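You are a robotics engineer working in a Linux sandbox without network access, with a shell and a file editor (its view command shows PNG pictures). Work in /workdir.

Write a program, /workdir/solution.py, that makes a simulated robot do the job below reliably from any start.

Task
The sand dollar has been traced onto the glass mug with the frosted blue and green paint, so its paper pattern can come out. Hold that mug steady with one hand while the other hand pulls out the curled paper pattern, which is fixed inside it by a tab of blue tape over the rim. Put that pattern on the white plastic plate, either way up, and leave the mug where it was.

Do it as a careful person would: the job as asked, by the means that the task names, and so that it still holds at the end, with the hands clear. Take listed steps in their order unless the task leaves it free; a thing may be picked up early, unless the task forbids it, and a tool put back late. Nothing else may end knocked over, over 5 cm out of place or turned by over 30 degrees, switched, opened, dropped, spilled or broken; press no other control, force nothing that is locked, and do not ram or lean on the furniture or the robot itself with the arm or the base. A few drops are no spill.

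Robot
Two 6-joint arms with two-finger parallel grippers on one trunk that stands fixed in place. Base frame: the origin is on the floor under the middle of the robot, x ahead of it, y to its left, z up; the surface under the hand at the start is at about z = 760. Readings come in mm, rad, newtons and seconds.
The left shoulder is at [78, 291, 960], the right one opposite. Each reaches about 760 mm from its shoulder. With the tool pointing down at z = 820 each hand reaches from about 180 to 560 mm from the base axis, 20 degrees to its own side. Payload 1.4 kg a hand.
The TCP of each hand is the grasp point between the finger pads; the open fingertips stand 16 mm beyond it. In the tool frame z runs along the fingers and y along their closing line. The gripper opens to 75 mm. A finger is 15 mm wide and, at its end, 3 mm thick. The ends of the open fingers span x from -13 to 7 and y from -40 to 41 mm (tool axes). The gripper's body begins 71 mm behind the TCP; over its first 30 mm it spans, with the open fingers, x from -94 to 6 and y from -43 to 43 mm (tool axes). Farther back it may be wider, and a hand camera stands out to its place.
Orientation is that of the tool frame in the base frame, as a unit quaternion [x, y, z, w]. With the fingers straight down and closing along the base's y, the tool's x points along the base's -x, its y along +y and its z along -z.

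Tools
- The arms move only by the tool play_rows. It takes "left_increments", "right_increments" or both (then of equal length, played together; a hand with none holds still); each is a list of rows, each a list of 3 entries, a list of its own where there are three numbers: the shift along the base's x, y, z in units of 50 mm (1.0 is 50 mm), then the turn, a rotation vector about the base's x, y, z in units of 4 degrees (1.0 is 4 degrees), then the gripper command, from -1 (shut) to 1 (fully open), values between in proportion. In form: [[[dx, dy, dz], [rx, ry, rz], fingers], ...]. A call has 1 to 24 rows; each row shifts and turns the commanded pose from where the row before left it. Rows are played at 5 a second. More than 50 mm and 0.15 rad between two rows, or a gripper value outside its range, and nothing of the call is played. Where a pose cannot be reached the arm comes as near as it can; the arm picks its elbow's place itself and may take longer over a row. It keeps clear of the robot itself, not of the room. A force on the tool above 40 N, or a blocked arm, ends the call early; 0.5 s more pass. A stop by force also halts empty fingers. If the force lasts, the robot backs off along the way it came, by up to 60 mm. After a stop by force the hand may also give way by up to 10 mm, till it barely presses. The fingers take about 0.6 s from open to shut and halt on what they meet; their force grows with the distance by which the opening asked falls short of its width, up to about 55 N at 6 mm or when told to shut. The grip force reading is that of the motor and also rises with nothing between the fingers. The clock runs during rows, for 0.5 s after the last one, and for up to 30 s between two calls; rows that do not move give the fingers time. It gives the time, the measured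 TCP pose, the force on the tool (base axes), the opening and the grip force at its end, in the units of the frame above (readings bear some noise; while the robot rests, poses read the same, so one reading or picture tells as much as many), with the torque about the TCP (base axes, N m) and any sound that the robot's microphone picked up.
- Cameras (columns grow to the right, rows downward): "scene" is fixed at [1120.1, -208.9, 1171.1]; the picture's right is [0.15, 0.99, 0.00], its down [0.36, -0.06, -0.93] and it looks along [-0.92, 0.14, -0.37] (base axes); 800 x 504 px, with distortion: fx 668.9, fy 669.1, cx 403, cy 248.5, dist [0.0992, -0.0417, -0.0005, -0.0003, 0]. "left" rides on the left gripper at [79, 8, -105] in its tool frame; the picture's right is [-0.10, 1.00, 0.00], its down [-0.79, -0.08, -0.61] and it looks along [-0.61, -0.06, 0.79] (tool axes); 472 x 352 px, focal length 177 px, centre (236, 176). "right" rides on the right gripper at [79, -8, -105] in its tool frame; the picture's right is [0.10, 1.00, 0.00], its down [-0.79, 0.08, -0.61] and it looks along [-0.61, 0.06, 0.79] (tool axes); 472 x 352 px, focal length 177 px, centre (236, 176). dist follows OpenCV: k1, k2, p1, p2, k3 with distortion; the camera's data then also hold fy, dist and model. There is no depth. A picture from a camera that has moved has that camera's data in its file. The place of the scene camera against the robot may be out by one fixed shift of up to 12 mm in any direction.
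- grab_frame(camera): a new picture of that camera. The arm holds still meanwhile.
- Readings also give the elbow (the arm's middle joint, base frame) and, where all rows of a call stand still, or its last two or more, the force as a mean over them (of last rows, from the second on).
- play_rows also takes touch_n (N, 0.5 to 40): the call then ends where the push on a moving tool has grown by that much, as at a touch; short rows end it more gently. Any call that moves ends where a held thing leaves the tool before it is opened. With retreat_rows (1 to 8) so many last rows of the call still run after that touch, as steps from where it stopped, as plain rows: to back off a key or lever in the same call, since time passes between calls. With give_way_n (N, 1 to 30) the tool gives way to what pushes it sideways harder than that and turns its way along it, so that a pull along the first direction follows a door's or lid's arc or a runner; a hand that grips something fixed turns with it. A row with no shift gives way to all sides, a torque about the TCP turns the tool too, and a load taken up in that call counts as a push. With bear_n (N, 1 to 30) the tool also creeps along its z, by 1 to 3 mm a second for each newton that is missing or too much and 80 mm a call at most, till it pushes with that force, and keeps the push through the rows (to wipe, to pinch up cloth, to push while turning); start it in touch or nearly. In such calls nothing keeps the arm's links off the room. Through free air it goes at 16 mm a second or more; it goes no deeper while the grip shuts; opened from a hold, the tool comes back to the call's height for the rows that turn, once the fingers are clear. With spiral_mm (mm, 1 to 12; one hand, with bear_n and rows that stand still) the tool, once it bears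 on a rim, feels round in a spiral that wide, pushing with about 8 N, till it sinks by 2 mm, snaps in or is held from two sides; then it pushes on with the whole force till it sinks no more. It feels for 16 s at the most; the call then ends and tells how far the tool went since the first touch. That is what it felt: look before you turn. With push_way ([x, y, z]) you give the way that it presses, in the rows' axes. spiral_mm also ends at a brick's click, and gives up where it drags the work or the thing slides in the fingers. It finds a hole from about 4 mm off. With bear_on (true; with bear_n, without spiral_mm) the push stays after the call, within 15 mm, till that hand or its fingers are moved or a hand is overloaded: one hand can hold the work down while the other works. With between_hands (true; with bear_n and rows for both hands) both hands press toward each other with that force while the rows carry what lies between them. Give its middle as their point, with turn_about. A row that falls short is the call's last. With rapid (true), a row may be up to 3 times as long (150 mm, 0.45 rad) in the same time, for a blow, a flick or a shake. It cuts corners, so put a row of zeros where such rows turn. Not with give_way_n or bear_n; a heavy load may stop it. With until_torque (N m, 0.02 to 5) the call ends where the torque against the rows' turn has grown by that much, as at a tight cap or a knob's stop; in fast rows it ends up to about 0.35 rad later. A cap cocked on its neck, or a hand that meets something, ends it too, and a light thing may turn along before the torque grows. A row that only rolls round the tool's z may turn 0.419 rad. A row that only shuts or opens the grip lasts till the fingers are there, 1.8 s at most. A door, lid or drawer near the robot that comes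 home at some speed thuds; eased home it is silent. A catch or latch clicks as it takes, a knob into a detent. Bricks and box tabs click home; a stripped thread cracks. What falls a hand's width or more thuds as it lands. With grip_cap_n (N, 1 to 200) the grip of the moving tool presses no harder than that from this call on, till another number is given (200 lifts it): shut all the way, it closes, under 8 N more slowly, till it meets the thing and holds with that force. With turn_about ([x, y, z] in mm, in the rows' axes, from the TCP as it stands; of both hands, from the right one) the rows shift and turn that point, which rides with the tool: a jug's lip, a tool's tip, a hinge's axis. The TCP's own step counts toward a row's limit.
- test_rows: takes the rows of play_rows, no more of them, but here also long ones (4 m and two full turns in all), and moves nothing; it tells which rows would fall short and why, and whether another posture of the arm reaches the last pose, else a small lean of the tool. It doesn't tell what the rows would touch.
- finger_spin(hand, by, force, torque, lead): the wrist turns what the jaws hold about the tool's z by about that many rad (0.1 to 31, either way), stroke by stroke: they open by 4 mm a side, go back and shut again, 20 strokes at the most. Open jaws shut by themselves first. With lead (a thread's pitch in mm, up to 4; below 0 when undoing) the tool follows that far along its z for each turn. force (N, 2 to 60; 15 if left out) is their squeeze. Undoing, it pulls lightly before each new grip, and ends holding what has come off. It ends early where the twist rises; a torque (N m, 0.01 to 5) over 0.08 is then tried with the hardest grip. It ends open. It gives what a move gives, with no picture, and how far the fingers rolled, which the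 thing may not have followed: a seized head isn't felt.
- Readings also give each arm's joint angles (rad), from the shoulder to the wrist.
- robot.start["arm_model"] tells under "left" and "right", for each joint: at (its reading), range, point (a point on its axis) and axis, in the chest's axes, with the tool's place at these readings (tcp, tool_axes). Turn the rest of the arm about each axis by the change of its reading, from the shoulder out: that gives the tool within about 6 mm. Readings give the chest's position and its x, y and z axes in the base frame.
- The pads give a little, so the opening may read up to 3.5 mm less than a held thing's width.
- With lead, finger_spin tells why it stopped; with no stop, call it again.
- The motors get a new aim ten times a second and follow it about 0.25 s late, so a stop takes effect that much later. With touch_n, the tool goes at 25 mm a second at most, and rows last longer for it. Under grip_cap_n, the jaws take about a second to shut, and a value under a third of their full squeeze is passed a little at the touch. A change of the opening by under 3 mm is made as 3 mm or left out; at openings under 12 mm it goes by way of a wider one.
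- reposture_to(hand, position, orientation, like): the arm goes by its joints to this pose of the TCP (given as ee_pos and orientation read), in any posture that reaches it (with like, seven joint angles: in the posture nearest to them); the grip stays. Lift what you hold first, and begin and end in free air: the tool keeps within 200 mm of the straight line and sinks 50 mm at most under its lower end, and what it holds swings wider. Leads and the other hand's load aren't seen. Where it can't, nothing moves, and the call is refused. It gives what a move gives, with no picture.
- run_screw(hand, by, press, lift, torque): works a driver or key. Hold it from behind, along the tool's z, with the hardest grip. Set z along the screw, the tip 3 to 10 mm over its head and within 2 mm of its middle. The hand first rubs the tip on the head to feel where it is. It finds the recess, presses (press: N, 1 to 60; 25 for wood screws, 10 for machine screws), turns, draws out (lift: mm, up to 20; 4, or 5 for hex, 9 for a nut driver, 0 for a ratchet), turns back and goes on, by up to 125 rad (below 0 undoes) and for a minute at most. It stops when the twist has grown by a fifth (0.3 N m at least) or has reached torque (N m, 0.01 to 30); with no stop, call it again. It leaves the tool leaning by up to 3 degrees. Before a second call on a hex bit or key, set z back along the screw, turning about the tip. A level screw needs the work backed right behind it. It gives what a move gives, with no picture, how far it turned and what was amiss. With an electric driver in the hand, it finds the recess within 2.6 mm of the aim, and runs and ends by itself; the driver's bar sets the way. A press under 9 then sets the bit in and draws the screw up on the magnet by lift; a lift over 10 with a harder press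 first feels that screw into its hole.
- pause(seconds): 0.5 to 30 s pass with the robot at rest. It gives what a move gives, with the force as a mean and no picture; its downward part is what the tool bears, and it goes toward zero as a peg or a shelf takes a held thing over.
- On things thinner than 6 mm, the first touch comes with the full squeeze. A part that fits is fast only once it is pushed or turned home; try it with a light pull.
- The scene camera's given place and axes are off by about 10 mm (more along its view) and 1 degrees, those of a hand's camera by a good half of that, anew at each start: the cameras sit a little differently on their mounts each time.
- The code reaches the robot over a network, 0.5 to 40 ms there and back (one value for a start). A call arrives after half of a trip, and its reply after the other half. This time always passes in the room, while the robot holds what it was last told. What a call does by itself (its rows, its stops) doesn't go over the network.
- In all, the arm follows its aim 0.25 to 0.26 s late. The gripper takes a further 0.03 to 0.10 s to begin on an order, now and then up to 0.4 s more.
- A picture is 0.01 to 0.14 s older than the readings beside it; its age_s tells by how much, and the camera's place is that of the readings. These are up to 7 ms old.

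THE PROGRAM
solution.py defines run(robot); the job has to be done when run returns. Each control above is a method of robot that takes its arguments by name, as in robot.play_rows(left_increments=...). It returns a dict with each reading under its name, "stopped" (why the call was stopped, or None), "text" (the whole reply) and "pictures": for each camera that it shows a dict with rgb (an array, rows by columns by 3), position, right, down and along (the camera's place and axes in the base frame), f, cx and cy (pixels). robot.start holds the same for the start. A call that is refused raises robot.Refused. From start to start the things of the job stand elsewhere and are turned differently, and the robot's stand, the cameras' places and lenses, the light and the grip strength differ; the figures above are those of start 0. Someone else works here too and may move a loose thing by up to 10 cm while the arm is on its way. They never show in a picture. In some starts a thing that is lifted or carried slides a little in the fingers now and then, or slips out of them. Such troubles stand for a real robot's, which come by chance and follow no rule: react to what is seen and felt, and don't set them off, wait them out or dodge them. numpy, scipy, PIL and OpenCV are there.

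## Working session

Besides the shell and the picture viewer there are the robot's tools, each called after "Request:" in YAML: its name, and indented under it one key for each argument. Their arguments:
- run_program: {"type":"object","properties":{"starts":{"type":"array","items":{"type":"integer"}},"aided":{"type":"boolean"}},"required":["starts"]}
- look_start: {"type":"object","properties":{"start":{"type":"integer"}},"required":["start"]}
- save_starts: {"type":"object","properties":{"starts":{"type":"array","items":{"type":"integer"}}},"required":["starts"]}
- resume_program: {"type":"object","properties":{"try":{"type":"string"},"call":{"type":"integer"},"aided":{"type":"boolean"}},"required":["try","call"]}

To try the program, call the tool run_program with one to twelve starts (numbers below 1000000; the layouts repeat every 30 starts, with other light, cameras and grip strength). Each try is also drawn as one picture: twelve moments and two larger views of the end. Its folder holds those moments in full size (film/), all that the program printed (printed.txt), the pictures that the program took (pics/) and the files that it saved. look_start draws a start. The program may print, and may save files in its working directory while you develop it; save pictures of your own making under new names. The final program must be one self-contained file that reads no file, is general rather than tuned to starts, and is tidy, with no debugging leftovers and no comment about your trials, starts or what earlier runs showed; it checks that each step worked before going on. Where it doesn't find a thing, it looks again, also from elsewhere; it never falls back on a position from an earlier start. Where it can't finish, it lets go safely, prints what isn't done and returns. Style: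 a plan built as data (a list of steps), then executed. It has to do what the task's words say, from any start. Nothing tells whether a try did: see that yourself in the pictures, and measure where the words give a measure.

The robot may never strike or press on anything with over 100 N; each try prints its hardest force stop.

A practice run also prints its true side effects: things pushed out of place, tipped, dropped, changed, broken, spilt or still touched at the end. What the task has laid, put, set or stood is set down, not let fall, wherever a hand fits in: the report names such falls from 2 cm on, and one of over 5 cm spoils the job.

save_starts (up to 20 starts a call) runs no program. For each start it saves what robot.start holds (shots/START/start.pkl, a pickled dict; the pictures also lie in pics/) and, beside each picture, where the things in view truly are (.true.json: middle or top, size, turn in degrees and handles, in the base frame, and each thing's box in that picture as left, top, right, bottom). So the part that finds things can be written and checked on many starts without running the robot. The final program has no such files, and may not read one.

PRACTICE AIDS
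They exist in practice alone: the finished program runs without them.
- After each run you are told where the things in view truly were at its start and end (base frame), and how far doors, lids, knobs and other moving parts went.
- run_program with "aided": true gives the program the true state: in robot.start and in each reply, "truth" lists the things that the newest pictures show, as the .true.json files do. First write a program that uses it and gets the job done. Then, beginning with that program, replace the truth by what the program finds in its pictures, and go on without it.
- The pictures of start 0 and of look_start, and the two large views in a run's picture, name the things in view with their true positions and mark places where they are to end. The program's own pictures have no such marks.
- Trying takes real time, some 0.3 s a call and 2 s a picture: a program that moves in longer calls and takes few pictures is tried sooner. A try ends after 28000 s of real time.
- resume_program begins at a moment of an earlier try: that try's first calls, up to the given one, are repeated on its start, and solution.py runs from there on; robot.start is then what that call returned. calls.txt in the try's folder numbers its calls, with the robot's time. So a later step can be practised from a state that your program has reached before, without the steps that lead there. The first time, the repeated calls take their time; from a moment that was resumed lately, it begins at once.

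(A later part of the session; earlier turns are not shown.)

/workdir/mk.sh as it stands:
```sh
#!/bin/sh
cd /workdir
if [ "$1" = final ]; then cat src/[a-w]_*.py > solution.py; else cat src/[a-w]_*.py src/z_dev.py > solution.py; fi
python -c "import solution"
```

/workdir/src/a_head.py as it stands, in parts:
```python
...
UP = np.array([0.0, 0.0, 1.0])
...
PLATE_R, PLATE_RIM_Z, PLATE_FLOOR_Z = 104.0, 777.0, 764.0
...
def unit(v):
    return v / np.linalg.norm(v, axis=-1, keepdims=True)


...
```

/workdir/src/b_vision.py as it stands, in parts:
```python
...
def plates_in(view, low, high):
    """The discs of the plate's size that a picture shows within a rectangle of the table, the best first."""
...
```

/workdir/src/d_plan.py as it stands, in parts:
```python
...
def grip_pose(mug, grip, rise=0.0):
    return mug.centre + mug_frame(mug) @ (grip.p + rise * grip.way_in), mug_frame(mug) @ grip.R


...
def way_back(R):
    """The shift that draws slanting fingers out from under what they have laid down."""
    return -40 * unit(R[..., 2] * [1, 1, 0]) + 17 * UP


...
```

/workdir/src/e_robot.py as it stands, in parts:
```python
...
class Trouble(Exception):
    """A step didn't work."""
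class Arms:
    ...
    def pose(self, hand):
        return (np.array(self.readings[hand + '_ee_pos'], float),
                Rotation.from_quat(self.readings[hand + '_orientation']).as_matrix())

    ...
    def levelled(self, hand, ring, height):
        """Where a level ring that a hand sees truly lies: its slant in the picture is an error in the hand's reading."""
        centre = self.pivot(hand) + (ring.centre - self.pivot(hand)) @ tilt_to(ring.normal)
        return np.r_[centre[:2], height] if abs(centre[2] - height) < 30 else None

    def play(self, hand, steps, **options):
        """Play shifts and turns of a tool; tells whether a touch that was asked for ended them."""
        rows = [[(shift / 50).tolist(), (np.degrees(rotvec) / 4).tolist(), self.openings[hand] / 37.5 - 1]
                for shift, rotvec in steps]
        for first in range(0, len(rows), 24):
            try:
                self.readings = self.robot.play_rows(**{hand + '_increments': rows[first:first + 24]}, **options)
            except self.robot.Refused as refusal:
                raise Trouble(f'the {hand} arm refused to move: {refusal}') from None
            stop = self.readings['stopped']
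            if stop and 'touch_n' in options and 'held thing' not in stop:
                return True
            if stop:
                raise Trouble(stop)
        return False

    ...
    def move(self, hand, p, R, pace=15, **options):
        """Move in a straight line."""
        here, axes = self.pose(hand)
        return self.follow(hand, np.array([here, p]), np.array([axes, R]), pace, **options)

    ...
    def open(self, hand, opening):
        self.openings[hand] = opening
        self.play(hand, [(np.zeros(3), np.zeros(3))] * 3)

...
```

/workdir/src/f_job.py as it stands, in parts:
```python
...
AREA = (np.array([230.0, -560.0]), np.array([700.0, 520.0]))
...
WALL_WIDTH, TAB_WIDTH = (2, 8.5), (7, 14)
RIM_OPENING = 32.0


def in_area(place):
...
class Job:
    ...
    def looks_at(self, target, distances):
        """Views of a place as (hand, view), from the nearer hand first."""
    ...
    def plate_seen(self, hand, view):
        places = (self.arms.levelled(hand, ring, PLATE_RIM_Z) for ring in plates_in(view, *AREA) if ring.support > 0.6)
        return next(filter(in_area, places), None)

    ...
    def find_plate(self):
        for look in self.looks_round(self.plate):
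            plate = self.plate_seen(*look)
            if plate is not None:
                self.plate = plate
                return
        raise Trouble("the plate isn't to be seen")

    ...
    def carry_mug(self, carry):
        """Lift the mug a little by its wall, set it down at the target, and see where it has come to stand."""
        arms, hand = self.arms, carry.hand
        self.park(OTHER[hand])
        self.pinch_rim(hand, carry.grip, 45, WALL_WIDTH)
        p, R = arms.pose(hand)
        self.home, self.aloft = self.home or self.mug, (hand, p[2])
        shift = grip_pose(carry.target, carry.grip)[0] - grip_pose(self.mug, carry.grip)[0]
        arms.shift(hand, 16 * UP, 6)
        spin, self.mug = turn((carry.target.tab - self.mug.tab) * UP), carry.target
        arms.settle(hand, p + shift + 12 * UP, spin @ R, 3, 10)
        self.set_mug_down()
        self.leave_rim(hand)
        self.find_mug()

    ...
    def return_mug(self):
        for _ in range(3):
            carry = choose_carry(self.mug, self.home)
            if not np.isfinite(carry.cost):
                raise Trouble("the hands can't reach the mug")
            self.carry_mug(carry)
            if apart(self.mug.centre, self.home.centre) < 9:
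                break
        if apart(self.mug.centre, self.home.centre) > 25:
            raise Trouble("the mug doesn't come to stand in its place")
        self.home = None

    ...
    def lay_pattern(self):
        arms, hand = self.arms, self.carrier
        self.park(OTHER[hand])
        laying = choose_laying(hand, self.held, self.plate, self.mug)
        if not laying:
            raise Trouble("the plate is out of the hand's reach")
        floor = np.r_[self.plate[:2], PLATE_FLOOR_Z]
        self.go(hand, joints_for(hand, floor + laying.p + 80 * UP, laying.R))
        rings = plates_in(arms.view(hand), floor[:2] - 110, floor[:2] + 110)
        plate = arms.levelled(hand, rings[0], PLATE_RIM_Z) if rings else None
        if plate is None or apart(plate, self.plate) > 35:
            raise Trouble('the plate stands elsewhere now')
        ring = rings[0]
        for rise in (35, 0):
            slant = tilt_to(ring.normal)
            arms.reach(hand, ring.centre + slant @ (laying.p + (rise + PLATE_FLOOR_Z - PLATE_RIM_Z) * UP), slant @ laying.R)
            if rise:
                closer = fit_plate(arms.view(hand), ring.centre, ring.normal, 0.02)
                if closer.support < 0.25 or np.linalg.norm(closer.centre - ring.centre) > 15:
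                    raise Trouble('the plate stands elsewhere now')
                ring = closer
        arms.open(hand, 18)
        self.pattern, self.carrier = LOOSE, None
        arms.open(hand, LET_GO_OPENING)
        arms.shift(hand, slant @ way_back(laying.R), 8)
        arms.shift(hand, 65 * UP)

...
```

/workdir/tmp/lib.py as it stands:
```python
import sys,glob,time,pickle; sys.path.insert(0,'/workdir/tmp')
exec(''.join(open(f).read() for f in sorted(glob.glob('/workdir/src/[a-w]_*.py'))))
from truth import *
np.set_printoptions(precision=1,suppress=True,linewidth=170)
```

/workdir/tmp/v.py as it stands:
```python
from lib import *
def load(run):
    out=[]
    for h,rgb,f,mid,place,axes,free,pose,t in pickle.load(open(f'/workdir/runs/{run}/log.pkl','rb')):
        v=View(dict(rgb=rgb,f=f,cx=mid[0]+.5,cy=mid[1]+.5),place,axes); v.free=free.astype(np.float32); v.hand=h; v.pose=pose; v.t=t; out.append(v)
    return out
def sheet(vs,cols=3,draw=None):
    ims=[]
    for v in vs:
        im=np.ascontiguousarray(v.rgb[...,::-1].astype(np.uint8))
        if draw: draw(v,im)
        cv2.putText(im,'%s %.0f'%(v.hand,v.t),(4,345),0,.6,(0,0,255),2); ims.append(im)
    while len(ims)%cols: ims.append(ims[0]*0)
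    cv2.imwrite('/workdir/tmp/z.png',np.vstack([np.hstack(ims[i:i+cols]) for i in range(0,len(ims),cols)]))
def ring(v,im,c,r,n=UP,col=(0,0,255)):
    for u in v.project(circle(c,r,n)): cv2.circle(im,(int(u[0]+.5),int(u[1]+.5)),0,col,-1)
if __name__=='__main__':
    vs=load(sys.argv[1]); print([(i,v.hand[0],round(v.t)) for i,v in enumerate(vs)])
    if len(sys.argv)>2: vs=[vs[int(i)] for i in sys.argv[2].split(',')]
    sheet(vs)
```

Request:
run_program:
  starts: [2,3,4,12,13,14,15,17,20,25]

```text
start 2: the program ran to its end; ended at 110 s after 60 calls; force stops 0; side effects: none; picture: runs/014_start2/film.png
truly, at the start (base frame, mm): painted glass mug middle [556.0, -75.0, 807.0], turned 36.0 degrees; taped pattern middle [608.0, -86.0, 822.0], turned 36.0 degrees; plastic plate middle [518.0, -360.0, 769.0], turned 22.0 degrees; blank glass mug middle [713.0, 631.0, 807.0], turned 70.0 degrees
truly, at the end (base frame, mm): painted glass mug middle [553.0, -74.0, 807.0], turned 33.0 degrees; taped pattern middle [507.0, -354.0, 774.0], turned -49.0 degrees; plastic plate middle [518.0, -361.0, 769.0], turned 22.0 degrees
truly, parts that move: grey bottle flip lid turns from 0 (shut) to 150 (open) degrees: -0 at the start, -0 to -0 on the way, -0 at the end; flow medium bottle flip lid turns from 0 (shut) to 150 (open) degrees: -0 at the start, -0 to -0 on the way, -0 at the end
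roles right 9.3 (352, 42) (154, 62) 
Couldn't lay the pattern on the plate: stopped in row 24 (right hand): the arm was blocked; the commanded pose is now the measured one
Done.

start 3: the program ran to its end; ended at 82 s after 51 calls; force stops 0; side effects: none; picture: runs/014_start3/film.png
truly, at the start (base frame, mm): painted glass mug middle [414.0, 130.0, 807.0], turned -35.0 degrees; taped pattern middle [420.0, 77.0, 822.0], turned -35.0 degrees; plastic plate middle [460.0, -245.0, 769.0], turned -54.0 degrees
truly, at the end (base frame, mm): painted glass mug middle [423.0, 129.0, 807.0], turned -32.0 degrees; taped pattern middle [448.0, -249.0, 774.0], turned -4.0 degrees; plastic plate middle [460.0, -245.0, 769.0], turned -54.0 degrees; stirring stick middle [620.0, -500.0, 761.0], turned -84.0 degrees
truly, parts that move: grey bottle flip lid turns from 0 (shut) to 150 (open) degrees: -0 at the start, -0 to -0 on the way, -0 at the end
roles right 10.2 (352, 42) (139, 62) 
Done.

start 4: the program ran to its end; ended at 82 s after 47 calls; force stops 0; side effects: none; picture: runs/014_start4/film.png
truly, at the start (base frame, mm): painted glass mug middle [431.0, 29.0, 807.0], turned 35.0 degrees; taped pattern middle [483.0, 17.0, 822.0], turned 35.0 degrees; plastic plate middle [408.0, -276.0, 769.0], turned 106.0 degrees; mixing cup middle [620.0, -385.0, 780.0], turned -90.0 degrees
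truly, at the end (base frame, mm): painted glass mug middle [428.0, 28.0, 807.0], turned 33.0 degrees; taped pattern middle [393.0, -289.0, 774.0], turned 17.0 degrees; plastic plate middle [408.0, -276.0, 769.0], turned 106.0 degrees; stirring stick middle [570.0, -500.0, 761.0], turned -84.0 degrees; mixing cup middle [620.0, -385.0, 780.0], turned -90.0 degrees
truly, parts that move: grey bottle flip lid turns from 0 (shut) to 150 (open) degrees: -0 at the start, -0 to -0 on the way, -0 at the end; white bottle flip lid turns from 0 (shut) to 150 (open) degrees: -0 at the start, -0 to -0 on the way, -0 at the end
roles right 6.8 (352, 48) (192, -10) 
Done.

start 12: the program ran to its end; ended at 241 s after 147 calls; force stops 0; side effects: none; picture: runs/014_start12/film.png
truly, at the start (base frame, mm): painted glass mug middle [533.0, -181.0, 807.0], turned -154.0 degrees; taped pattern middle [484.0, -161.0, 822.0], turned -154.0 degrees; plastic plate middle [461.0, -407.0, 769.0], turned 97.0 degrees
truly, at the end (base frame, mm): painted glass mug middle [529.0, -186.0, 807.0], turned -153.0 degrees; taped pattern middle [448.0, -404.0, 769.0], turned 65.0 degrees; plastic plate middle [461.0, -407.0, 769.0], turned 97.0 degrees
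roles right 7.1 (357, -12) (199, 62) fetched
Done.

start 13: the program ran to its end; ended at 125 s after 65 calls; force stops 0; side effects: none; picture: runs/014_start13/film.png
truly, at the start (base frame, mm): painted glass mug middle [451.0, 105.0, 807.0], turned -64.0 degrees; taped pattern middle [431.0, 56.0, 822.0], turned -64.0 degrees; plastic plate middle [545.0, -208.0, 769.0], turned -93.0 degrees; mixing cup middle [720.0, -385.0, 780.0], turned -90.0 degrees
truly, at the end (base frame, mm): painted glass mug middle [450.0, 107.0, 807.0], turned -65.0 degrees; taped pattern middle [518.0, -190.0, 774.0], turned -70.0 degrees; plastic plate middle [535.0, -204.0, 769.0], turned -95.0 degrees
truly, parts that move: grey bottle flip lid turns from 0 (shut) to 150 (open) degrees: -0 at the start, -0 to -0 on the way, -0 at the end; white bottle flip lid turns from 0 (shut) to 150 (open) degrees: -0 at the start, -0 to -0 on the way, -0 at the end
roles left 8.6 (352, 54) (119, 38) 
Couldn't lay the pattern on the plate: the plate stands elsewhere now
Done.

start 14: the program ran to its end; ended at 80 s after 47 calls; force stops 0; side effects: none; picture: runs/014_start14/film.png
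truly, at the start (base frame, mm): painted glass mug middle [353.0, 39.0, 807.0], turned -47.0 degrees; taped pattern middle [348.0, -14.0, 822.0], turned -47.0 degrees; plastic plate middle [407.0, -233.0, 769.0], turned -4.0 degrees; blank glass mug middle [613.0, 631.0, 807.0], turned 70.0 degrees; masking tape roll middle [691.0, 259.0, 772.0], turned -65.0 degrees
truly, at the end (base frame, mm): painted glass mug middle [353.0, 37.0, 807.0], turned -48.0 degrees; taped pattern middle [396.0, -242.0, 774.0], turned -38.0 degrees; plastic plate middle [407.0, -233.0, 769.0], turned -4.0 degrees; stirring stick middle [570.0, -550.0, 761.0], turned -84.0 degrees; mixing cup middle [620.0, -435.0, 780.0], turned -90.0 degrees
roles right 6.4 (356, -6) (206, 38) 
Done.

start 15: the program ran to its end; ended at 88 s after 50 calls; force stops 0; side effects: none; picture: runs/014_start15/film.png
truly, at the start (base frame, mm): painted glass mug middle [493.0, 142.0, 807.0], turned -98.0 degrees; taped pattern middle [448.0, 112.0, 822.0], turned -98.0 degrees; plastic plate middle [520.0, -273.0, 769.0], turned 51.0 degrees; blank glass mug middle [713.0, 631.0, 807.0], turned 70.0 degrees
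truly, at the end (base frame, mm): painted glass mug middle [491.0, 140.0, 807.0], turned -97.0 degrees; taped pattern middle [510.0, -277.0, 769.0], turned 155.0 degrees; plastic plate middle [520.0, -273.0, 769.0], turned 51.0 degrees
roles right 6.9 (8, 48) (205, 30) 
Done.

start 17: the program ran to its end; ended at 226 s after 145 calls; force stops 0; side effects: none; picture: runs/014_start17/film.png
truly, at the start (base frame, mm): painted glass mug middle [519.0, 291.0, 807.0], turned -75.0 degrees; taped pattern middle [489.0, 246.0, 822.0], turned -75.0 degrees; plastic plate middle [441.0, -18.0, 769.0], turned -160.0 degrees
truly, at the end (base frame, mm): painted glass mug middle [520.0, 281.0, 807.0], turned -76.0 degrees; taped pattern middle [436.0, -24.0, 769.0], turned -175.0 degrees; plastic plate middle [441.0, -18.0, 769.0], turned -160.0 degrees; stirring stick middle [620.0, -450.0, 761.0], turned -84.0 degrees
truly, parts that move: grey bottle flip lid turns from 0 (shut) to 150 (open) degrees: -0 at the start, -0 to -0 on the way, -0 at the end; white bottle flip lid turns from 0 (shut) to 150 (open) degrees: -0 at the start, -0 to -0 on the way, -0 at the end
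roles right 5.7 (8, 48) (178, -10) fetched
Done.

start 20: the program ran to its end; ended at 223 s after 141 calls; force stops 0; side effects: none; picture: runs/014_start20/film.png
truly, at the start (base frame, mm): painted glass mug middle [552.0, 403.0, 807.0], turned -110.0 degrees; taped pattern middle [502.0, 383.0, 822.0], turned -110.0 degrees; plastic plate middle [506.0, -13.0, 769.0], turned 59.0 degrees
truly, at the end (base frame, mm): painted glass mug middle [556.0, 397.0, 807.0], turned -113.0 degrees; taped pattern middle [496.0, -18.0, 769.0], turned 160.0 degrees; plastic plate middle [506.0, -13.0, 769.0], turned 59.0 degrees
roles right 6.7 (8, 54) (208, -10) fetched
Done.

start 25: the program ran to its end; ended at 90 s after 48 calls; force stops 0; side effects: none; picture: runs/014_start25/film.png
truly, at the start (base frame, mm): painted glass mug middle [520.0, 215.0, 807.0], turned -75.0 degrees; taped pattern middle [490.0, 170.0, 822.0], turned -75.0 degrees; plastic plate middle [428.0, -200.0, 769.0], turned -59.0 degrees
truly, at the end (base frame, mm): painted glass mug middle [530.0, 214.0, 807.0], turned -80.0 degrees; taped pattern middle [426.0, -186.0, 774.0], turned -96.0 degrees; plastic plate middle [428.0, -200.0, 769.0], turned -59.0 degrees; stirring stick middle [620.0, -500.0, 761.0], turned -84.0 degrees
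truly, parts that move: grey bottle flip lid turns from 0 (shut) to 150 (open) degrees: -0 at the start, -0 to -0 on the way, -0 at the end
roles left 12.7 (352, 54) (126, 62) 
Done.
```

```bash
cd /workdir; sed -n '/pull the pattern out/,/find the mug/p' runs/014_start2/full.txt | cut -c1-190; echo ======; sed -n '/let go of the mug/,$p' runs/014_start13/full.txt | cut -c1-190; echo =====;  grep -v ' move ' runs/014_start12/full.txt | cut -c1-170
```

```text
t36 pull the pattern out
       rim #13 [-13.    3.3 -12.7] [5.1 0.8] sup 0.52 h 132 -3
           t43 move right [ 593.4 -124.8  906.9] miss [1.1 1.5 1.6] [ 0.5 -0.5  1.1] q [ 24  82 103  70  36 -41] [-5.8, -1.7, -1.0]
       rim #14 [3.8 0.3 1.5] [5.  1.1] sup 0.51 h 92 2
           t45 move right [ 602.7 -117.1  876.1] miss [1.5 0.5 0.9] [ 0.  -0.1 -0.3] q [ 25  91 100  66  35 -41] [-5.1, -2.1, 0.3]
       rim #15 [3.  0.7 0.9] [5.1 1.3] sup 0.53 h 62 2
           t48 move right [ 609.6 -110.4  846.5] miss [0.8 0.1 0.1] [ 0.  -0.2 -0.1] q [ 26  97 100  59  35 -41] [-6.8, -1.6, 0.2]
    t51 right [ 610.5 -108.7  845.5] [-6.8, -1.2, -0.4] 9.9 ['heard: pop']
    t51 shut right 9.9 32.7 [ 610.5 -108.7  845.5]
           t52 move right [ 612.1 -108.3  863.4] miss [-1.4 -1.6 -8.3] [-0.2  0.9 -0.2] q [ 26  98  95  65  35 -41] [-10.6, -1.9, -3.2]
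           t54 move right [ 611.7 -104.9  890.5] miss [-0.3 -0.3 -7.9] [-0.4  0.5  0.1] q [ 27  98  85  75  34 -41] [-0.7, -1.3, -2.4]
           t56 move right [ 612.7 -102.8  917.5] miss [ 1.1 -0.2  4.8] [ 0.1 -0.3 -0.2] q [ 27  99  68  89  34 -40] [-9.7, -2.9, -4.4]
           t58 move right [ 615.2 -102.2  945.4] miss [ -5.8  -0.8 -19.1] [-0.9  2.9 -0. ] q [ 28 115  33 114  34 -40] [8.7, 2.5, -1.1]
t58 let go of the mug
           t62 move left [507.4 -26.  927.5] miss [ -1.8   5.8 -19. ] [ 1.8  2.2 -0.2] q [-83  79 124  55  94 -92] [-3.4, 5.6, -1.8]
t62 lay the pattern on the plate
    t72 right [ 503.8 -335.6  883.3] [-3.5, 0.2, -0.9] 9.9 ['stopped in row 24 (right hand): the arm was blocked; the commanded pose is now the measure']
Couldn't lay the pattern on the plate: stopped in row 24 (right hand): the arm was blocked; the commanded pose is now the measured one
t72 find the plate
    t76 plate right [ 515.9 -360.7  777. ]
t76 find the mug
======
t58 let go of the mug
           t62 move right [502.2  41.6 930.5] miss [ -3.8   1.7 -15.6] [-1.2  1.1  0.1] q [ 60  83  97  79  33 -43] [-4.4, -1.3, -3.7]
t62 lay the pattern on the plate
Couldn't lay the pattern on the plate: the plate stands elsewhere now
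t71 find the plate
    t82 plate right [ 542.4 -205.3  777. ]
t82 find the mug
    t85 mug right (array([458.4,  87.8]), 218, False)
    t88 mug right (array([459.8,  86.8]), 218, False)
t88 lay the pattern on the plate
           t103 move left [ 493.6 -222.8  858.8] miss [ 2.2 -0.2  3.5] [ 0.7 -0.7  0.4] q [-102  118   87   16   36  121] [-4.6, 8.3, 1.5]
           t104 move left [ 493.9 -222.9  859.4] miss [ 1.4 -0.1  0.1] [0. 0. 0.] q [-102  118   87   15   36  121] [0.4, -0.5, 1.7]
       fit_plate [-2.6  2.9 -1.7] [-1.  8.] sup 0.62 h 136
           t106 move left [ 492.  -224.5  822.7] miss [-0.8 -0.6 -1.1] [ 0.3 -0.1 -0. ] q [-102  124   90    6   35  120] [-5.1, 7.4, -0.1]
           t111 move left [ 455.2 -204.3  833.1] miss [ -0.6   2.4 -17.4] [ 1.1  1.3 -0.3] q [-106  108  124   -7   36  117] [3.1, -5.3, -1.9]
           t113 move left [ 454.6 -201.9  880.7] miss [-1.8  0.2 -3.2] [-0.2 -0.2 -0.1] q [-106   95  122    7   36  117] [1.2, -0.8, -2.4]
t113 see that the pattern lies on the plate
       patterns #18 [Lying(disc=array([ 523.5, -191.1,  770. ]), tab=array([ 486.6, -193.5,  770. ]))]
t122 take the hands clear
Done.
=====
t0 find the plate
    t0 plate left None
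    t0 plate right [ 456.2 -408.7  777. ]
t0 find the mug
    t0 mug left None
    t0 mug right None
    t10 mug left None
    t13 mug right (array([ 517.5, -192.2]), 120, True)
    t16 mug right (array([ 515.5, -189.3]), 121, True)
t16 have the mug within reach of both hands
       rim #9 [ 1.7 -4.7 -0.7] [0.4 0.1] sup 0.84 h 162 0
       rim #10 [ 0.1  0.  -0.1] [0.4 0.2] sup 0.69 h 142 0
       rim #11 [-0.5  1.6 -0.7] [0.5 0.1] sup 0.58 h 116 -1
    t43 shut right 4.0 53.9 [ 470.6 -219.   852.5]
    t56 right [ 526.3 -246.3  858.3] [0.0, -0.4, -1.4] 3.7 ['stopped in row 6 (right hand): the force on the tool changed by as much as was asked; the ']
    t61 mug right (array([ 525. , -201.9]), 185, True)
    t64 mug right (array([ 525. , -202.7]), 184, True)
roles right 7.1 (357, -12) (199, 62) fetched
t64 hold the mug
       rim #14 [-4.7  1.5  2.2] [3.7 1.1] sup 0.57 h 69 11
       rim #15 [ 2.   1.2 -0.2] [ 3.8 -0.2] sup 0.67 h 31 None
    t86 shut left 6.6 32.4 [ 570.7 -179.8  847.8]
t86 pull the pattern out
       rim #17 [-5.8 -0.2 -4.5] [-2.4  1.3] sup 0.62 h 219 2
       rim #18 [0.8 0.2 2.7] [0.1 0.5] sup 0.62 h 172 0
       rim #19 [ 0.8 -2.  -0.1] [0.6 0.9] sup 0.47 h 149 0
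    t103 shut right 10.7 25.1 [ 466.3 -207.3  856.6]
    t104 right [ 466.9 -206.9  863.1] [0.0, 1.0, -2.5] 10.4 ['heard: pop']
t109 let go of the mug
t112 lay the pattern on the plate
       fit_plate [-0.4 -0.6 -1. ] [-0.2 -0.8] sup 0.64 h 98
t136 see that the pattern lies on the plate
       patterns #22 [Lying(disc=array([ 459.6, -404.5,  770. ]), tab=array([ 417.8, -396.7,  770. ]))]
t139 put the mug back where it was
       rim #23 [-1.8  3.6 -0.1] [ 0.6 -0.3] sup 1.00 h 167 None
       rim #24 [0.2 0.2 0.2] [ 0.5 -0.3] sup 0.80 h 139 None
       rim #25 [-0.2 -0.3  0.1] [ 0.5 -0.3] sup 0.69 h 113 None
    t152 shut right 3.6 53.9 [ 525.9 -250.6  851.4]
    t164 right [ 466.6 -208.5  853.1] [1.8, 0.8, -1.7] 3.5 []
    t166 right [ 469.3 -208.   851.7] [2.6, 0.0, 1.3] 3.5 []
    t167 right [ 472.7 -206.4  849.9] [3.2, 0.8, 3.6] 3.5 []
    t174 mug right (array([ 519.4, -179.7]), 121, False)
    t177 mug right (array([ 517.8, -178.1]), 121, False)
       rim #28 [ 0.7 -4.4 -0.7] [0.7 0.2] sup 0.90 h 174 None
       rim #29 [-0.3  1.5 -0.2] [0.7 0.1] sup 0.90 h 151 None
       rim #30 [0.3 0.4 0. ] [0.6 0.1] sup 0.72 h 127 None
    t193 shut right 3.9 54.1 [ 474.1 -205.5  854. ]
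    t199 right [ 468.7 -219.4  861.2] [-0.8, -0.6, -1.6] 3.8 ['stopped in row 5 (right hand): the force on the tool changed by as much as was asked; the ']
    t205 mug right (array([ 506.7, -198.4]), 121, False)
    t208 mug right (array([ 505.6, -199.7]), 121, False)
       rim #33 [ 0.3 -1.8 -1. ] [0.7 0.3] sup 0.91 h 176 None
       rim #34 [ 0.   0.5 -0.2] [0.7 0.2] sup 0.90 h 154 None
       rim #35 [-0.   0.8 -0.6] [0.7 0.2] sup 0.72 h 129 None
    t224 shut right 4.3 54.0 [ 460.2 -226.8  852.4]
    t229 right [ 471.8 -218.9  858.1] [-1.6, 0.4, -0.3] 3.6 ['stopped in row 6 (right hand): the force on the tool changed by as much as was asked; the ']
    t235 mug right (array([ 512.8, -195.3]), 121, False)
    t238 mug right (array([ 511.2, -194.9]), 121, False)
t238 take the hands clear
Done.
```

```bash
cd /workdir; for s in 17 20; do grep -E 'shut|mug (left|right) \(|put the|force on|\[\]' runs/014_start$s/full.txt | cut -c1-110; echo; done; sed -n '/t43 shut/,/t61/p' runs/014_start12/full.txt | cut -c1-190;  sed -n '/t152 shut/,/t174/p' runs/014_start12/full.txt | cut -c1-190; sed -n '/t193 shut/,/t205/p' runs/014_start12/full.txt | cut -c1-190; head -8 runs/014_start13/full.txt; cd tmp; python v.py 014_start13 2,3,11,12,16,17
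```

```text
    t12 mug left (array([524.6, 265.3]), 204, True)
    t15 mug left (array([527.9, 270.9]), 204, True)
    t40 shut left 3.8 55.9 [546.3 215.7 861.1]
    t48 left [427.2 165.9 866.9] [-1.0, 0.7, 2.2] 3.6 []
    t49 left [427.7 166.7 865.7] [-1.1, 0.1, 2.9] 3.6 ['stopped in row 5 (left hand): the force on the tool ch
    t54 mug left (array([430.4, 218.6]), 183, True)
    t57 mug left (array([430. , 215.5]), 182, True)
    t75 shut left 6.3 39.9 [483.9 218.  854.3]
    t94 shut right 9.7 28.2 [374.2 228.3 867.1]
t129 put the mug back where it was
    t147 shut left 4.3 55.8 [433.9 160.7 857.9]
    t155 left [554.6 218.2 861.5] [0.2, -1.0, 0.7] 4.1 ['stopped in row 6 (left hand): the force on the tool c
    t160 mug left (array([536.9, 263.3]), 204, False)
    t163 mug left (array([536.8, 261.3]), 204, False)
    t180 shut left 4.2 56.4 [558.8 210.3 860.2]
    t185 left [545.8 218.8 865.4] [-4.5, 1.0, -2.4] 4.1 ['stopped in row 2 (left hand): the force on the tool 
    t190 mug left (array([525.9, 262.8]), 204, False)
    t193 mug left (array([526.2, 260. ]), 204, False)
    t208 shut left 4.3 56.3 [546.8 209.3 858.7]
    t215 left [548.2 218.  864.5] [-2.4, 0.6, -1.6] 4.1 ['stopped in row 4 (left hand): the force on the tool 
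    t220 mug left (array([528.5, 261.9]), 204, False)
    t223 mug left (array([529.3, 259.4]), 204, False)

    t15 mug left (array([549.6, 377.7]), 164, True)
    t19 mug left (array([546.1, 386.9]), 167, True)
    t43 shut left 4.0 53.0 [535.  333.6 858.4]
    t51 left [465.  187.6 860.7] [1.0, 0.0, -0.5] 3.8 ['stopped in row 6 (left hand): the force on the tool ch
    t56 mug left (array([475.7, 240.7]), 167, True)
    t58 mug left (array([475.7, 240.5]), 166, True)
    t77 shut left 5.9 26.5 [525.3 253.2 855.1]
    t94 shut right 9.9 28.6 [418.3 268.9 868.6]
t129 put the mug back where it was
    t150 shut left 4.2 52.7 [466.6 183.6 856. ]
    t159 left [540.8 328.6 862.2] [-1.2, 0.2, 0.8] 4.0 ['stopped in row 6 (left hand): the force on the tool c
    t164 mug left (array([550.6, 373.6]), 167, False)
    t166 mug left (array([551.2, 371. ]), 167, False)
    t180 shut left 4.2 53.2 [541.1 318.  856.1]
    t186 left [534.5 332.6 862.5] [4.0, 0.5, -0.7] 4.2 ['stopped in row 4 (left hand): the force on the tool c
    t191 mug left (array([543.5, 378.2]), 167, False)
    t194 mug left (array([543.8, 375. ]), 167, False)
    t208 shut left 4.2 53.3 [534.  323.7 858.2]
    t212 left [538.8 332.9 861. ] [-0.7, -1.0, -1.2] 4.2 ['stopped in row 5 (left hand): the force on the tool
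    t217 mug left (array([548.5, 381.8]), 167, False)
    t219 mug left (array([548.9, 380.3]), 167, False)

    t43 shut right 4.0 53.9 [ 470.6 -219.   852.5]
           t45 move right [ 470.6 -219.   868.5] miss [  0.9   2.5 -12.3] [ 0.6 -0.1  0. ] q [ 19  61 150  93 -22 115] [0.0, -0.3, -1.9]
           t52 move right [ 522.8 -246.2  864.5] miss [-10.7  -3.1  -0.9] [-2.7  1.1  0.1] q [ 13  74 127  92  -3  -5] [-2.1, 0.4, -3.1]
           t54 move right [ 521.2 -246.7  864.4] miss [-1.8 -0.6 -0.4] [-0.3  0.2 -0.1] q [ 12  75 124  91   1  -5] [-10.5, -0.6, -3.5]
           t54 move right [ 522.3 -246.4  864.4] miss [1.1 0.2 0.3] [ 0.  -0.3 -0. ] q [ 12  76 122  91   1  -5] [-11.5, -1.0, -4.8]
    t56 right [ 526.3 -246.3  858.3] [0.0, -0.4, -1.4] 3.7 ['stopped in row 6 (right hand): the force on the tool changed by as much as was asked; the ']
           t56 move right [ 523.4 -246.2  845.5] miss [ 2.9 -0.1 12.8] [ 0.4 -0.6 -0.1] q [ 12  77 124  88   1  -5] [0.0, -0.4, -1.4]
           t60 move right [ 525.2 -246.5  938.2] miss [-0.4  0.1 -6.9] [-0.1  0.8 -0. ] q [ 12  76  96 118   1  -5] [-2.9, -0.8, -2.1]
    t61 mug right (array([ 525. , -201.9]), 185, True)
    t152 shut right 3.6 53.9 [ 525.9 -250.6  851.4]
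           t153 move right [ 525.9 -250.6  867.4] miss [ -6.1  -3.2 -10.5] [-1.2  1.8 -0.1] q [ 10  78 122  92   1  -6] [-5.8, -1.5, -3.4]
           t161 move right [ 465.6 -209.9  863.4] miss [-0.6 -2.3 -5.7] [-1.6  1.6  0.9] q [ 22  61 149  95 -25 113] [9.6, 1.6, -3.3]
           t162 move right [ 465.5 -210.2  862.5] miss [-2.9 -1.1 -0.3] [-0.9  0.8 -0.1] q [ 22  58 152  94 -24 115] [5.6, 1.0, -2.6]
           t163 move right [ 465.2 -210.1  863.2] miss [-1.2  1.1 -0.7] [-0.   0.4  0. ] q [ 22  58 152  93 -23 115] [4.0, 1.0, -3.4]
    t164 right [ 466.6 -208.5  853.1] [1.8, 0.8, -1.7] 3.5 []
           t164 move right [ 464.  -209.   844.4] miss [2.6 0.5 8.7] [ 0.2 -1.3 -0.1] q [ 22  58 156  87 -23 115] [1.8, 0.8, -1.7]
    t166 right [ 469.3 -208.   851.7] [2.6, 0.0, 1.3] 3.5 []
           t166 move right [ 466.6 -208.5  844.4] miss [2.7 0.5 7.3] [ 0.3 -0.7 -0.1] q [ 22  58 157  85 -22 115] [2.6, 0.0, 1.3]
    t167 right [ 472.7 -206.4  849.9] [3.2, 0.8, 3.6] 3.5 []
           t167 move right [ 469.3 -208.   844.4] miss [3.4 1.6 5.5] [ 0.4 -0.9  0.1] q [ 22  58 158  82 -22 115] [3.2, 0.8, 3.6]
           t171 move right [ 467.9 -207.8  930. ] miss [  0.7  -0.1 -14.2] [ 0.2  0.  -0.2] q [ 21  50 143 105 -22 115] [0.2, -1.0, -2.7]
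    t174 mug right (array([ 519.4, -179.7]), 121, False)
    t193 shut right 3.9 54.1 [ 474.1 -205.5  854. ]
           t194 move right [ 474.1 -205.5  870. ] miss [-8.8 -3.1 -9.5] [-1.   2.3 -0. ] q [ 17  71 133 111 -10 111] [-6.7, -1.6, -3.2]
           t195 move right [ 471.8 -216.8  866. ] miss [-1.3  2.  -6.6] [-0.6  1.2  0. ] q [ 15  70 134 108  -9 109] [1.9, 1.8, -2.4]
           t196 move right [ 471.6 -216.5  865. ] miss [-1.4 -2.1 -3.5] [-0.4  0.7 -0.2] q [ 14  69 136 107  -9 108] [6.7, 1.2, -3.1]
           t197 move right [ 471.6 -217.   865.3] miss [-2.  -1.1 -2.5] [-0.1  0.2  0.1] q [ 14  69 135 108  -9 108] [-0.9, 0.0, -4.6]
           t197 move right [ 471.5 -217.   865.5] miss [ 0.6 -0.8  0.9] [ 0.  -0.4  0. ] q [ 14  69 134 109  -9 108] [-0.9, 0.5, -4.1]
    t199 right [ 468.7 -219.4  861.2] [-0.8, -0.6, -1.6] 3.8 ['stopped in row 5 (right hand): the force on the tool changed by as much as was asked; the ']
           t199 move right [ 472.1 -217.8  847. ] miss [-3.4 -1.6 14.2] [-0.8  0.8  0.1] q [ 14  69 135 109 -10 108] [-0.8, -0.6, -1.6]
           t202 move right [ 471.7 -218.   941.2] miss [ 5.9 -0.7 -1.3] [ 0.3 -0.8 -0.1] q [ 14  69 104 138 -10 108] [3.5, 1.5, -0.7]
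    t205 mug right (array([ 506.7, -198.4]), 121, False)
t0 find the plate
    t0 plate left [ 562.7 -165.6  777. ]
t0 find the mug
    t0 mug left None
    t0 mug right (array([451.1,  86.8]), 216, True)
    t10 mug left (array([461.3,  75.4]), 218, True)
t10 have the mug within reach of both hands
roles left 8.6 (352, 54) (119, 38) 
[(0, 'l', 0), (1, 'r', 0), (2, 'l', 0), (3, 'l', 0), (4, 'r', 0), (5, 'l', 10), (6, 'r', 18), (7, 'r', 23), (8, 'r', 27), (9, 'l', 38), (10, 'l', 42), (11, 'l', 45), (12, 'l', 71), (13, 'r', 82), (14, 'r', 85), (15, 'r', 88), (16, 'l', 102), (17, 'l', 104), (18, 'r', 122)]
```

View /workdir/tmp/z.png

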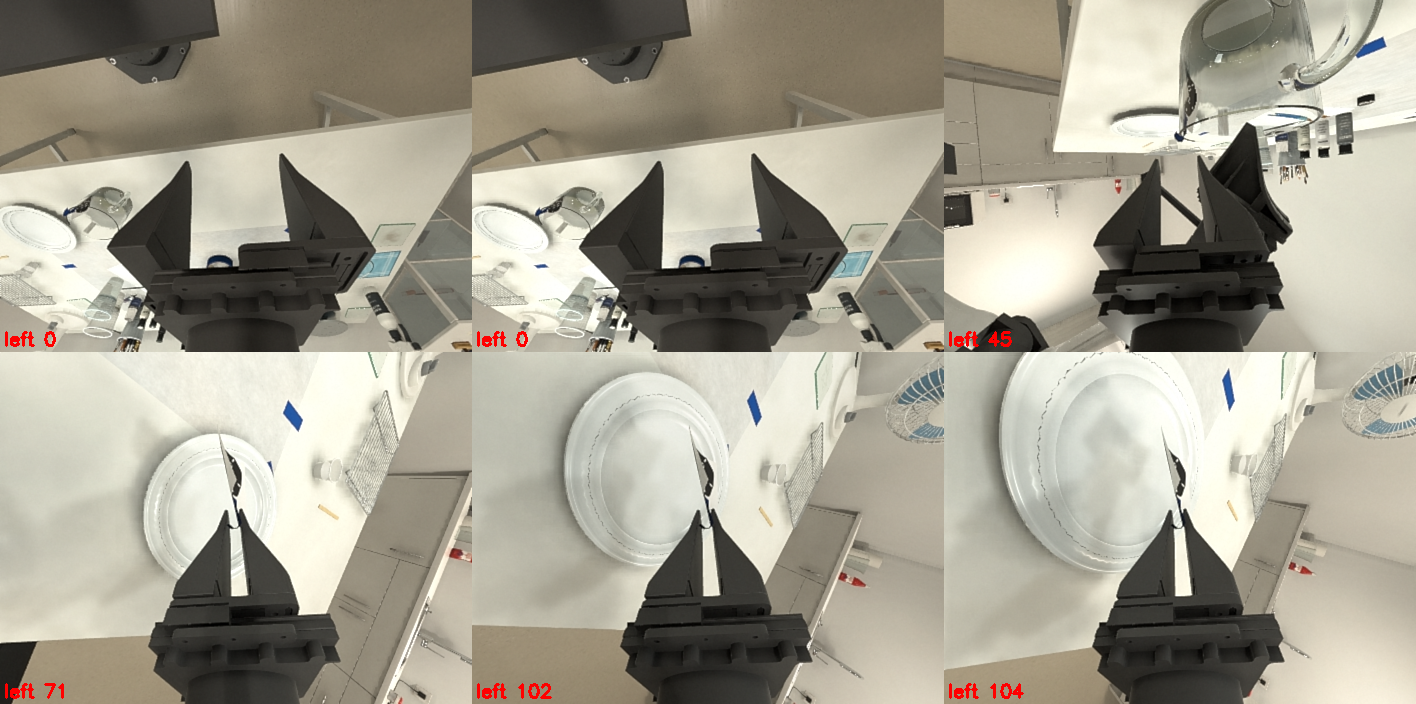

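```bash
cd /workdir; python - <<'E'
def sub(f,a,b):
    s=open(f).read(); assert s.count(a)==1,(f,a,s.count(a)); open(f,'w').write(s.replace(a,b))
f='src/f_job.py'
sub(f,'''        places = (self.arms.levelled(hand, ring, PLATE_RIM_Z) for ring in plates_in(view, *AREA) if ring.support > 0.6)
''','''        places = (self.arms.levelled(hand, ring, PLATE_RIM_Z) for ring in plates_in(view, *AREA) if ring.support > 0.55)
''')
sub(f,'''            plate = self.plate_seen(*look)
            if plate is not None:
                self.plate = plate
                return
''','''            glimpse = self.plate_seen(*look)
            for close in () if glimpse is None else self.looks_at(glimpse, (290, 340, 400)):
                plate = self.plate_seen(*close)
                if plate is not None:
                    self.plate = plate
                    return
''')
sub(f,'''        shift = grip_pose(carry.target, carry.grip)[0] - grip_pose(self.mug, carry.grip)[0]
''','''        goal = grip_pose(carry.target, carry.grip)[0]
        shift = goal - grip_pose(self.mug, carry.grip)[0] + SWING * unit((carry.target.centre - goal) * [1, 1, 0])
''')
sub(f,"""RIM_OPENING = 32.0
""","""RIM_OPENING = 32.0
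SWING = 8.0  # how far a mug that is lifted by one side swings in under the hand
""")
sub(f,"self.home.centre) < 9:","self.home.centre) < 12:")
sub(f,'''        arms.shift(hand, slant @ way_back(laying.R), 8)
''','''        p, R = arms.pose(hand)
        for share in (0.3, 1):
            arms.move(hand, p + share * slant @ way_back(laying.R) + 6 * UP, R, 8)
''')
f='src/e_robot.py'
sub(f,'''        for first in range(0, len(rows), 24):
            try:
''','''        for first in range(0, len(rows), 24):
            aim = self.pose(hand)[0] + sum(shift for shift, _ in steps[first:first + 24])
            try:
''')
sub(f,'''            if stop:
                raise Trouble(stop)
''','''            if stop and not ('blocked' in stop and np.linalg.norm(aim - self.pose(hand)[0]) < 35):
                raise Trouble(stop)
''')
E
./mk.sh
```

```text
(no output)
```

Request:
run_program:
  starts: [16,18,19,21,22,23,24,26,27,28,29,1]

```text
start 16: the program ran to its end; ended at 83 s after 54 calls; force stops 0; side effects: none; picture: runs/015_start16/film.png
truly, at the start (base frame, mm): painted glass mug middle [443.0, 95.0, 807.0], turned -146.0 degrees; taped pattern middle [391.0, 109.0, 822.0], turned -146.0 degrees; plastic plate middle [387.0, -164.0, 769.0], turned 24.0 degrees
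truly, at the end (base frame, mm): painted glass mug middle [437.0, 98.0, 807.0], turned -143.0 degrees; taped pattern middle [379.0, -158.0, 774.0], turned -121.0 degrees; plastic plate middle [380.0, -157.0, 769.0], turned 24.0 degrees; stirring stick middle [570.0, -500.0, 761.0], turned -84.0 degrees; mixing cup middle [620.0, -385.0, 780.0], turned -90.0 degrees
truly, parts that move: grey bottle flip lid turns from 0 (shut) to 150 (open) degrees: -0 at the start, -0 to -0 on the way, -0 at the end
roles left 7.1 (4, 0) (179, 38) 
Done.

start 18: the program ran to its end; ended at 79 s after 51 calls; force stops 0; side effects: none; picture: runs/015_start18/film.png
truly, at the start (base frame, mm): painted glass mug middle [389.0, -82.0, 807.0], turned -18.0 degrees; taped pattern middle [410.0, -131.0, 822.0], turned -18.0 degrees; plastic plate middle [441.0, -378.0, 769.0], turned -114.0 degrees; mixing cup middle [670.0, -435.0, 780.0], turned -90.0 degrees; stirring stick middle [620.0, -550.0, 761.0], turned -84.0 degrees
truly, at the end (base frame, mm): painted glass mug middle [389.0, -84.0, 807.0], turned -16.0 degrees; taped pattern middle [428.0, -381.0, 774.0], turned -44.0 degrees; plastic plate middle [441.0, -378.0, 769.0], turned -114.0 degrees; stirring stick middle [620.0, -550.0, 761.0], turned -84.0 degrees
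roles right 6.7 (355, 12) (175, 46) 
Done.

start 19: the program ran to its end; ended at 87 s after 55 calls; force stops 0; side effects: none; picture: runs/015_start19/film.png
truly, at the start (base frame, mm): painted glass mug middle [548.0, 106.0, 807.0], turned 146.0 degrees; taped pattern middle [541.0, 159.0, 822.0], turned 146.0 degrees; plastic plate middle [481.0, -248.0, 769.0], turned 2.0 degrees
truly, at the end (base frame, mm): painted glass mug middle [547.0, 109.0, 807.0], turned 148.0 degrees; taped pattern middle [473.0, -251.0, 769.0], turned 65.0 degrees; plastic plate middle [478.0, -253.0, 769.0], turned -3.0 degrees
truly, parts that move: grey bottle flip lid turns from 0 (shut) to 150 (open) degrees: -0 at the start, -0 to -0 on the way, -0 at the end
roles left 7.3 (6, 24) (197, 54) 
Done.

start 21: the program ran to its end; ended at 92 s after 60 calls; force stops 0; side effects: none; picture: runs/015_start21/film.png
truly, at the start (base frame, mm): painted glass mug middle [418.0, 48.0, 807.0], turned 146.0 degrees; taped pattern middle [411.0, 101.0, 822.0], turned 146.0 degrees; plastic plate middle [434.0, -273.0, 769.0], turned 170.0 degrees
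truly, at the end (base frame, mm): painted glass mug middle [418.0, 47.0, 807.0], turned 148.0 degrees; taped pattern middle [426.0, -265.0, 769.0], turned 50.0 degrees; plastic plate middle [434.0, -273.0, 769.0], turned 170.0 degrees; stirring stick middle [620.0, -500.0, 761.0], turned -84.0 degrees
roles left 6.7 (5, 12) (195, 46) 
Done.

start 22: the program ran to its end; ended at 96 s after 61 calls; force stops 0; side effects: none; picture: runs/015_start22/film.png
truly, at the start (base frame, mm): painted glass mug middle [465.0, -10.0, 807.0], turned -71.0 degrees; taped pattern middle [439.0, -56.0, 822.0], turned -71.0 degrees; plastic plate middle [409.0, -374.0, 769.0], turned 33.0 degrees; masking tape roll middle [691.0, 309.0, 772.0], turned -65.0 degrees; mixing cup middle [620.0, -385.0, 780.0], turned -90.0 degrees; blank glass mug middle [613.0, 681.0, 807.0], turned 70.0 degrees; stirring stick middle [570.0, -500.0, 761.0], turned -84.0 degrees; primer cap middle [758.0, 272.0, 841.0], turned -6.0 degrees; primer bottle middle [758.0, 272.0, 803.0], turned -6.0 degrees
truly, at the end (base frame, mm): painted glass mug middle [467.0, -9.0, 807.0], turned -72.0 degrees; taped pattern middle [411.0, -357.0, 774.0], turned -115.0 degrees; plastic plate middle [407.0, -370.0, 769.0], turned 33.0 degrees; stirring stick middle [570.0, -500.0, 761.0], turned -84.0 degrees; mixing cup middle [620.0, -385.0, 780.0], turned -90.0 degrees
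truly, parts that move: grey bottle flip lid turns from 0 (shut) to 150 (open) degrees: -0 at the start, -0 to -0 on the way, -0 at the end; flow medium bottle flip lid turns from 0 (shut) to 150 (open) degrees: -0 at the start, -0 to -0 on the way, -0 at the end
roles left 8.2 (352, 54) (135, 30) 
Done.

start 23: the program ran to its end; ended at 91 s after 54 calls; force stops 0; side effects: none; picture: runs/015_start23/film.png
truly, at the start (base frame, mm): painted glass mug middle [442.0, -2.0, 807.0], turned -176.0 degrees; taped pattern middle [404.0, 36.0, 822.0], turned -176.0 degrees; plastic plate middle [403.0, -192.0, 769.0], turned 178.0 degrees
truly, at the end (base frame, mm): painted glass mug middle [445.0, -1.0, 807.0], turned -178.0 degrees; taped pattern middle [390.0, -189.0, 769.0], turned 98.0 degrees; plastic plate middle [403.0, -192.0, 769.0], turned 178.0 degrees; stirring stick middle [620.0, -450.0, 761.0], turned -84.0 degrees
roles left 7.6 (5, 12) (180, 46) 
Done.

start 24: the program ran to its end; ended at 81 s after 49 calls; force stops 0; side effects: none; picture: runs/015_start24/film.png
truly, at the start (base frame, mm): painted glass mug middle [384.0, 163.0, 807.0], turned -157.0 degrees; taped pattern middle [335.0, 186.0, 822.0], turned -157.0 degrees; plastic plate middle [352.0, -141.0, 769.0], turned 67.0 degrees; masking tape roll middle [691.0, 309.0, 772.0], turned -65.0 degrees; primer cap middle [758.0, 271.0, 841.0], turned -6.0 degrees; primer bottle middle [758.0, 271.0, 803.0], turned -6.0 degrees
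truly, at the end (base frame, mm): painted glass mug middle [381.0, 164.0, 807.0], turned -154.0 degrees; taped pattern middle [346.0, -126.0, 774.0], turned -167.0 degrees; plastic plate middle [352.0, -141.0, 769.0], turned 67.0 degrees; stirring stick middle [570.0, -500.0, 761.0], turned -84.0 degrees; mixing cup middle [620.0, -385.0, 780.0], turned -90.0 degrees
roles left 6.8 (4, 0) (179, 38) 
Done.

start 26: the program ran to its end; ended at 90 s after 57 calls; force stops 0; side effects: none; picture: runs/015_start26/film.png
truly, at the start (base frame, mm): painted glass mug middle [361.0, 1.0, 807.0], turned -152.0 degrees; taped pattern middle [311.0, 19.0, 822.0], turned -152.0 degrees; plastic plate middle [433.0, -314.0, 769.0], turned -163.0 degrees; blank glass mug middle [613.0, 631.0, 807.0], turned 70.0 degrees; mixing cup middle [620.0, -435.0, 780.0], turned -90.0 degrees; masking tape roll middle [691.0, 259.0, 772.0], turned -65.0 degrees; stirring stick middle [570.0, -550.0, 761.0], turned -84.0 degrees
truly, at the end (base frame, mm): painted glass mug middle [359.0, 2.0, 807.0], turned -150.0 degrees; taped pattern middle [418.0, -308.0, 774.0], turned -102.0 degrees; plastic plate middle [434.0, -318.0, 769.0], turned -163.0 degrees; stirring stick middle [570.0, -550.0, 761.0], turned -84.0 degrees; mixing cup middle [620.0, -435.0, 780.0], turned -90.0 degrees
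roles left 6.0 (4, -6) (164, 38) 
Done.

start 27: the program ran to its end; ended at 85 s after 51 calls; force stops 0; side effects: mug was pushed out of place; picture: runs/015_start27/film.png
truly, at the start (base frame, mm): painted glass mug middle [506.0, 240.0, 807.0], turned -128.0 degrees; taped pattern middle [452.0, 237.0, 822.0], turned -128.0 degrees; plastic plate middle [455.0, -120.0, 769.0], turned -16.0 degrees
truly, at the end (base frame, mm): painted glass mug middle [536.0, 167.0, 807.0], turned -141.0 degrees; taped pattern middle [446.0, -126.0, 769.0], turned -177.0 degrees; plastic plate middle [455.0, -120.0, 769.0], turned -16.0 degrees; stirring stick middle [620.0, -500.0, 761.0], turned -84.0 degrees
truly, parts that move: grey bottle flip lid turns from 0 (shut) to 150 (open) degrees: -0 at the start, -0 to -0 on the way, -0 at the end
roles right 7.8 (8, 54) (223, -10) 
Done.

start 28: the program ran to its end; ended at 88 s after 58 calls; force stops 0; side effects: none; picture: runs/015_start28/film.png
truly, at the start (base frame, mm): painted glass mug middle [423.0, 49.0, 807.0], turned -78.0 degrees; taped pattern middle [391.0, 6.0, 822.0], turned -78.0 degrees; plastic plate middle [463.0, -300.0, 769.0], turned 24.0 degrees; blank glass mug middle [663.0, 681.0, 807.0], turned 70.0 degrees; mixing cup middle [670.0, -385.0, 780.0], turned -90.0 degrees; masking tape roll middle [741.0, 309.0, 772.0], turned -65.0 degrees
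truly, at the end (base frame, mm): painted glass mug middle [422.0, 46.0, 807.0], turned -76.0 degrees; taped pattern middle [449.0, -308.0, 769.0], turned 66.0 degrees; plastic plate middle [463.0, -300.0, 769.0], turned 24.0 degrees; stirring stick middle [620.0, -500.0, 761.0], turned -84.0 degrees
roles right 6.2 (357, -12) (190, 46) 
Done.

start 29: the program ran to its end; ended at 87 s after 55 calls; force stops 0; side effects: none; picture: runs/015_start29/film.png
truly, at the start (base frame, mm): painted glass mug middle [451.0, 126.0, 807.0], turned -161.0 degrees; taped pattern middle [405.0, 152.0, 822.0], turned -161.0 degrees; plastic plate middle [415.0, -220.0, 769.0], turned 173.0 degrees; mixing cup middle [620.0, -335.0, 780.0], turned -90.0 degrees
truly, at the end (base frame, mm): painted glass mug middle [451.0, 126.0, 807.0], turned -159.0 degrees; taped pattern middle [404.0, -220.0, 774.0], turned -135.0 degrees; plastic plate middle [415.0, -220.0, 769.0], turned 173.0 degrees; stirring stick middle [570.0, -450.0, 761.0], turned -84.0 degrees; mixing cup middle [620.0, -335.0, 780.0], turned -90.0 degrees
truly, parts that move: grey bottle flip lid turns from 0 (shut) to 150 (open) degrees: -0 at the start, -0 to -0 on the way, -0 at the end
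roles left 6.5 (4, 0) (179, 38) 
Done.

start 1: the program ran to its end; ended at 84 s after 54 calls; force stops 0; side effects: none; picture: runs/015_start1/film.png
truly, at the start (base frame, mm): painted glass mug middle [472.0, 133.0, 807.0], turned -12.0 degrees; taped pattern middle [499.0, 87.0, 822.0], turned -12.0 degrees; plastic plate middle [432.0, -132.0, 769.0], turned -140.0 degrees
truly, at the end (base frame, mm): painted glass mug middle [475.0, 134.0, 807.0], turned -12.0 degrees; taped pattern middle [424.0, -131.0, 774.0], turned 11.0 degrees; plastic plate middle [432.0, -132.0, 769.0], turned -140.0 degrees; stirring stick middle [620.0, -500.0, 761.0], turned -84.0 degrees
truly, parts that move: grey bottle flip lid turns from 0 (shut) to 150 (open) degrees: -0 at the start, -0 to -0 on the way, -0 at the end
roles right 7.6 (352, 54) (146, 22) 
Done.
```

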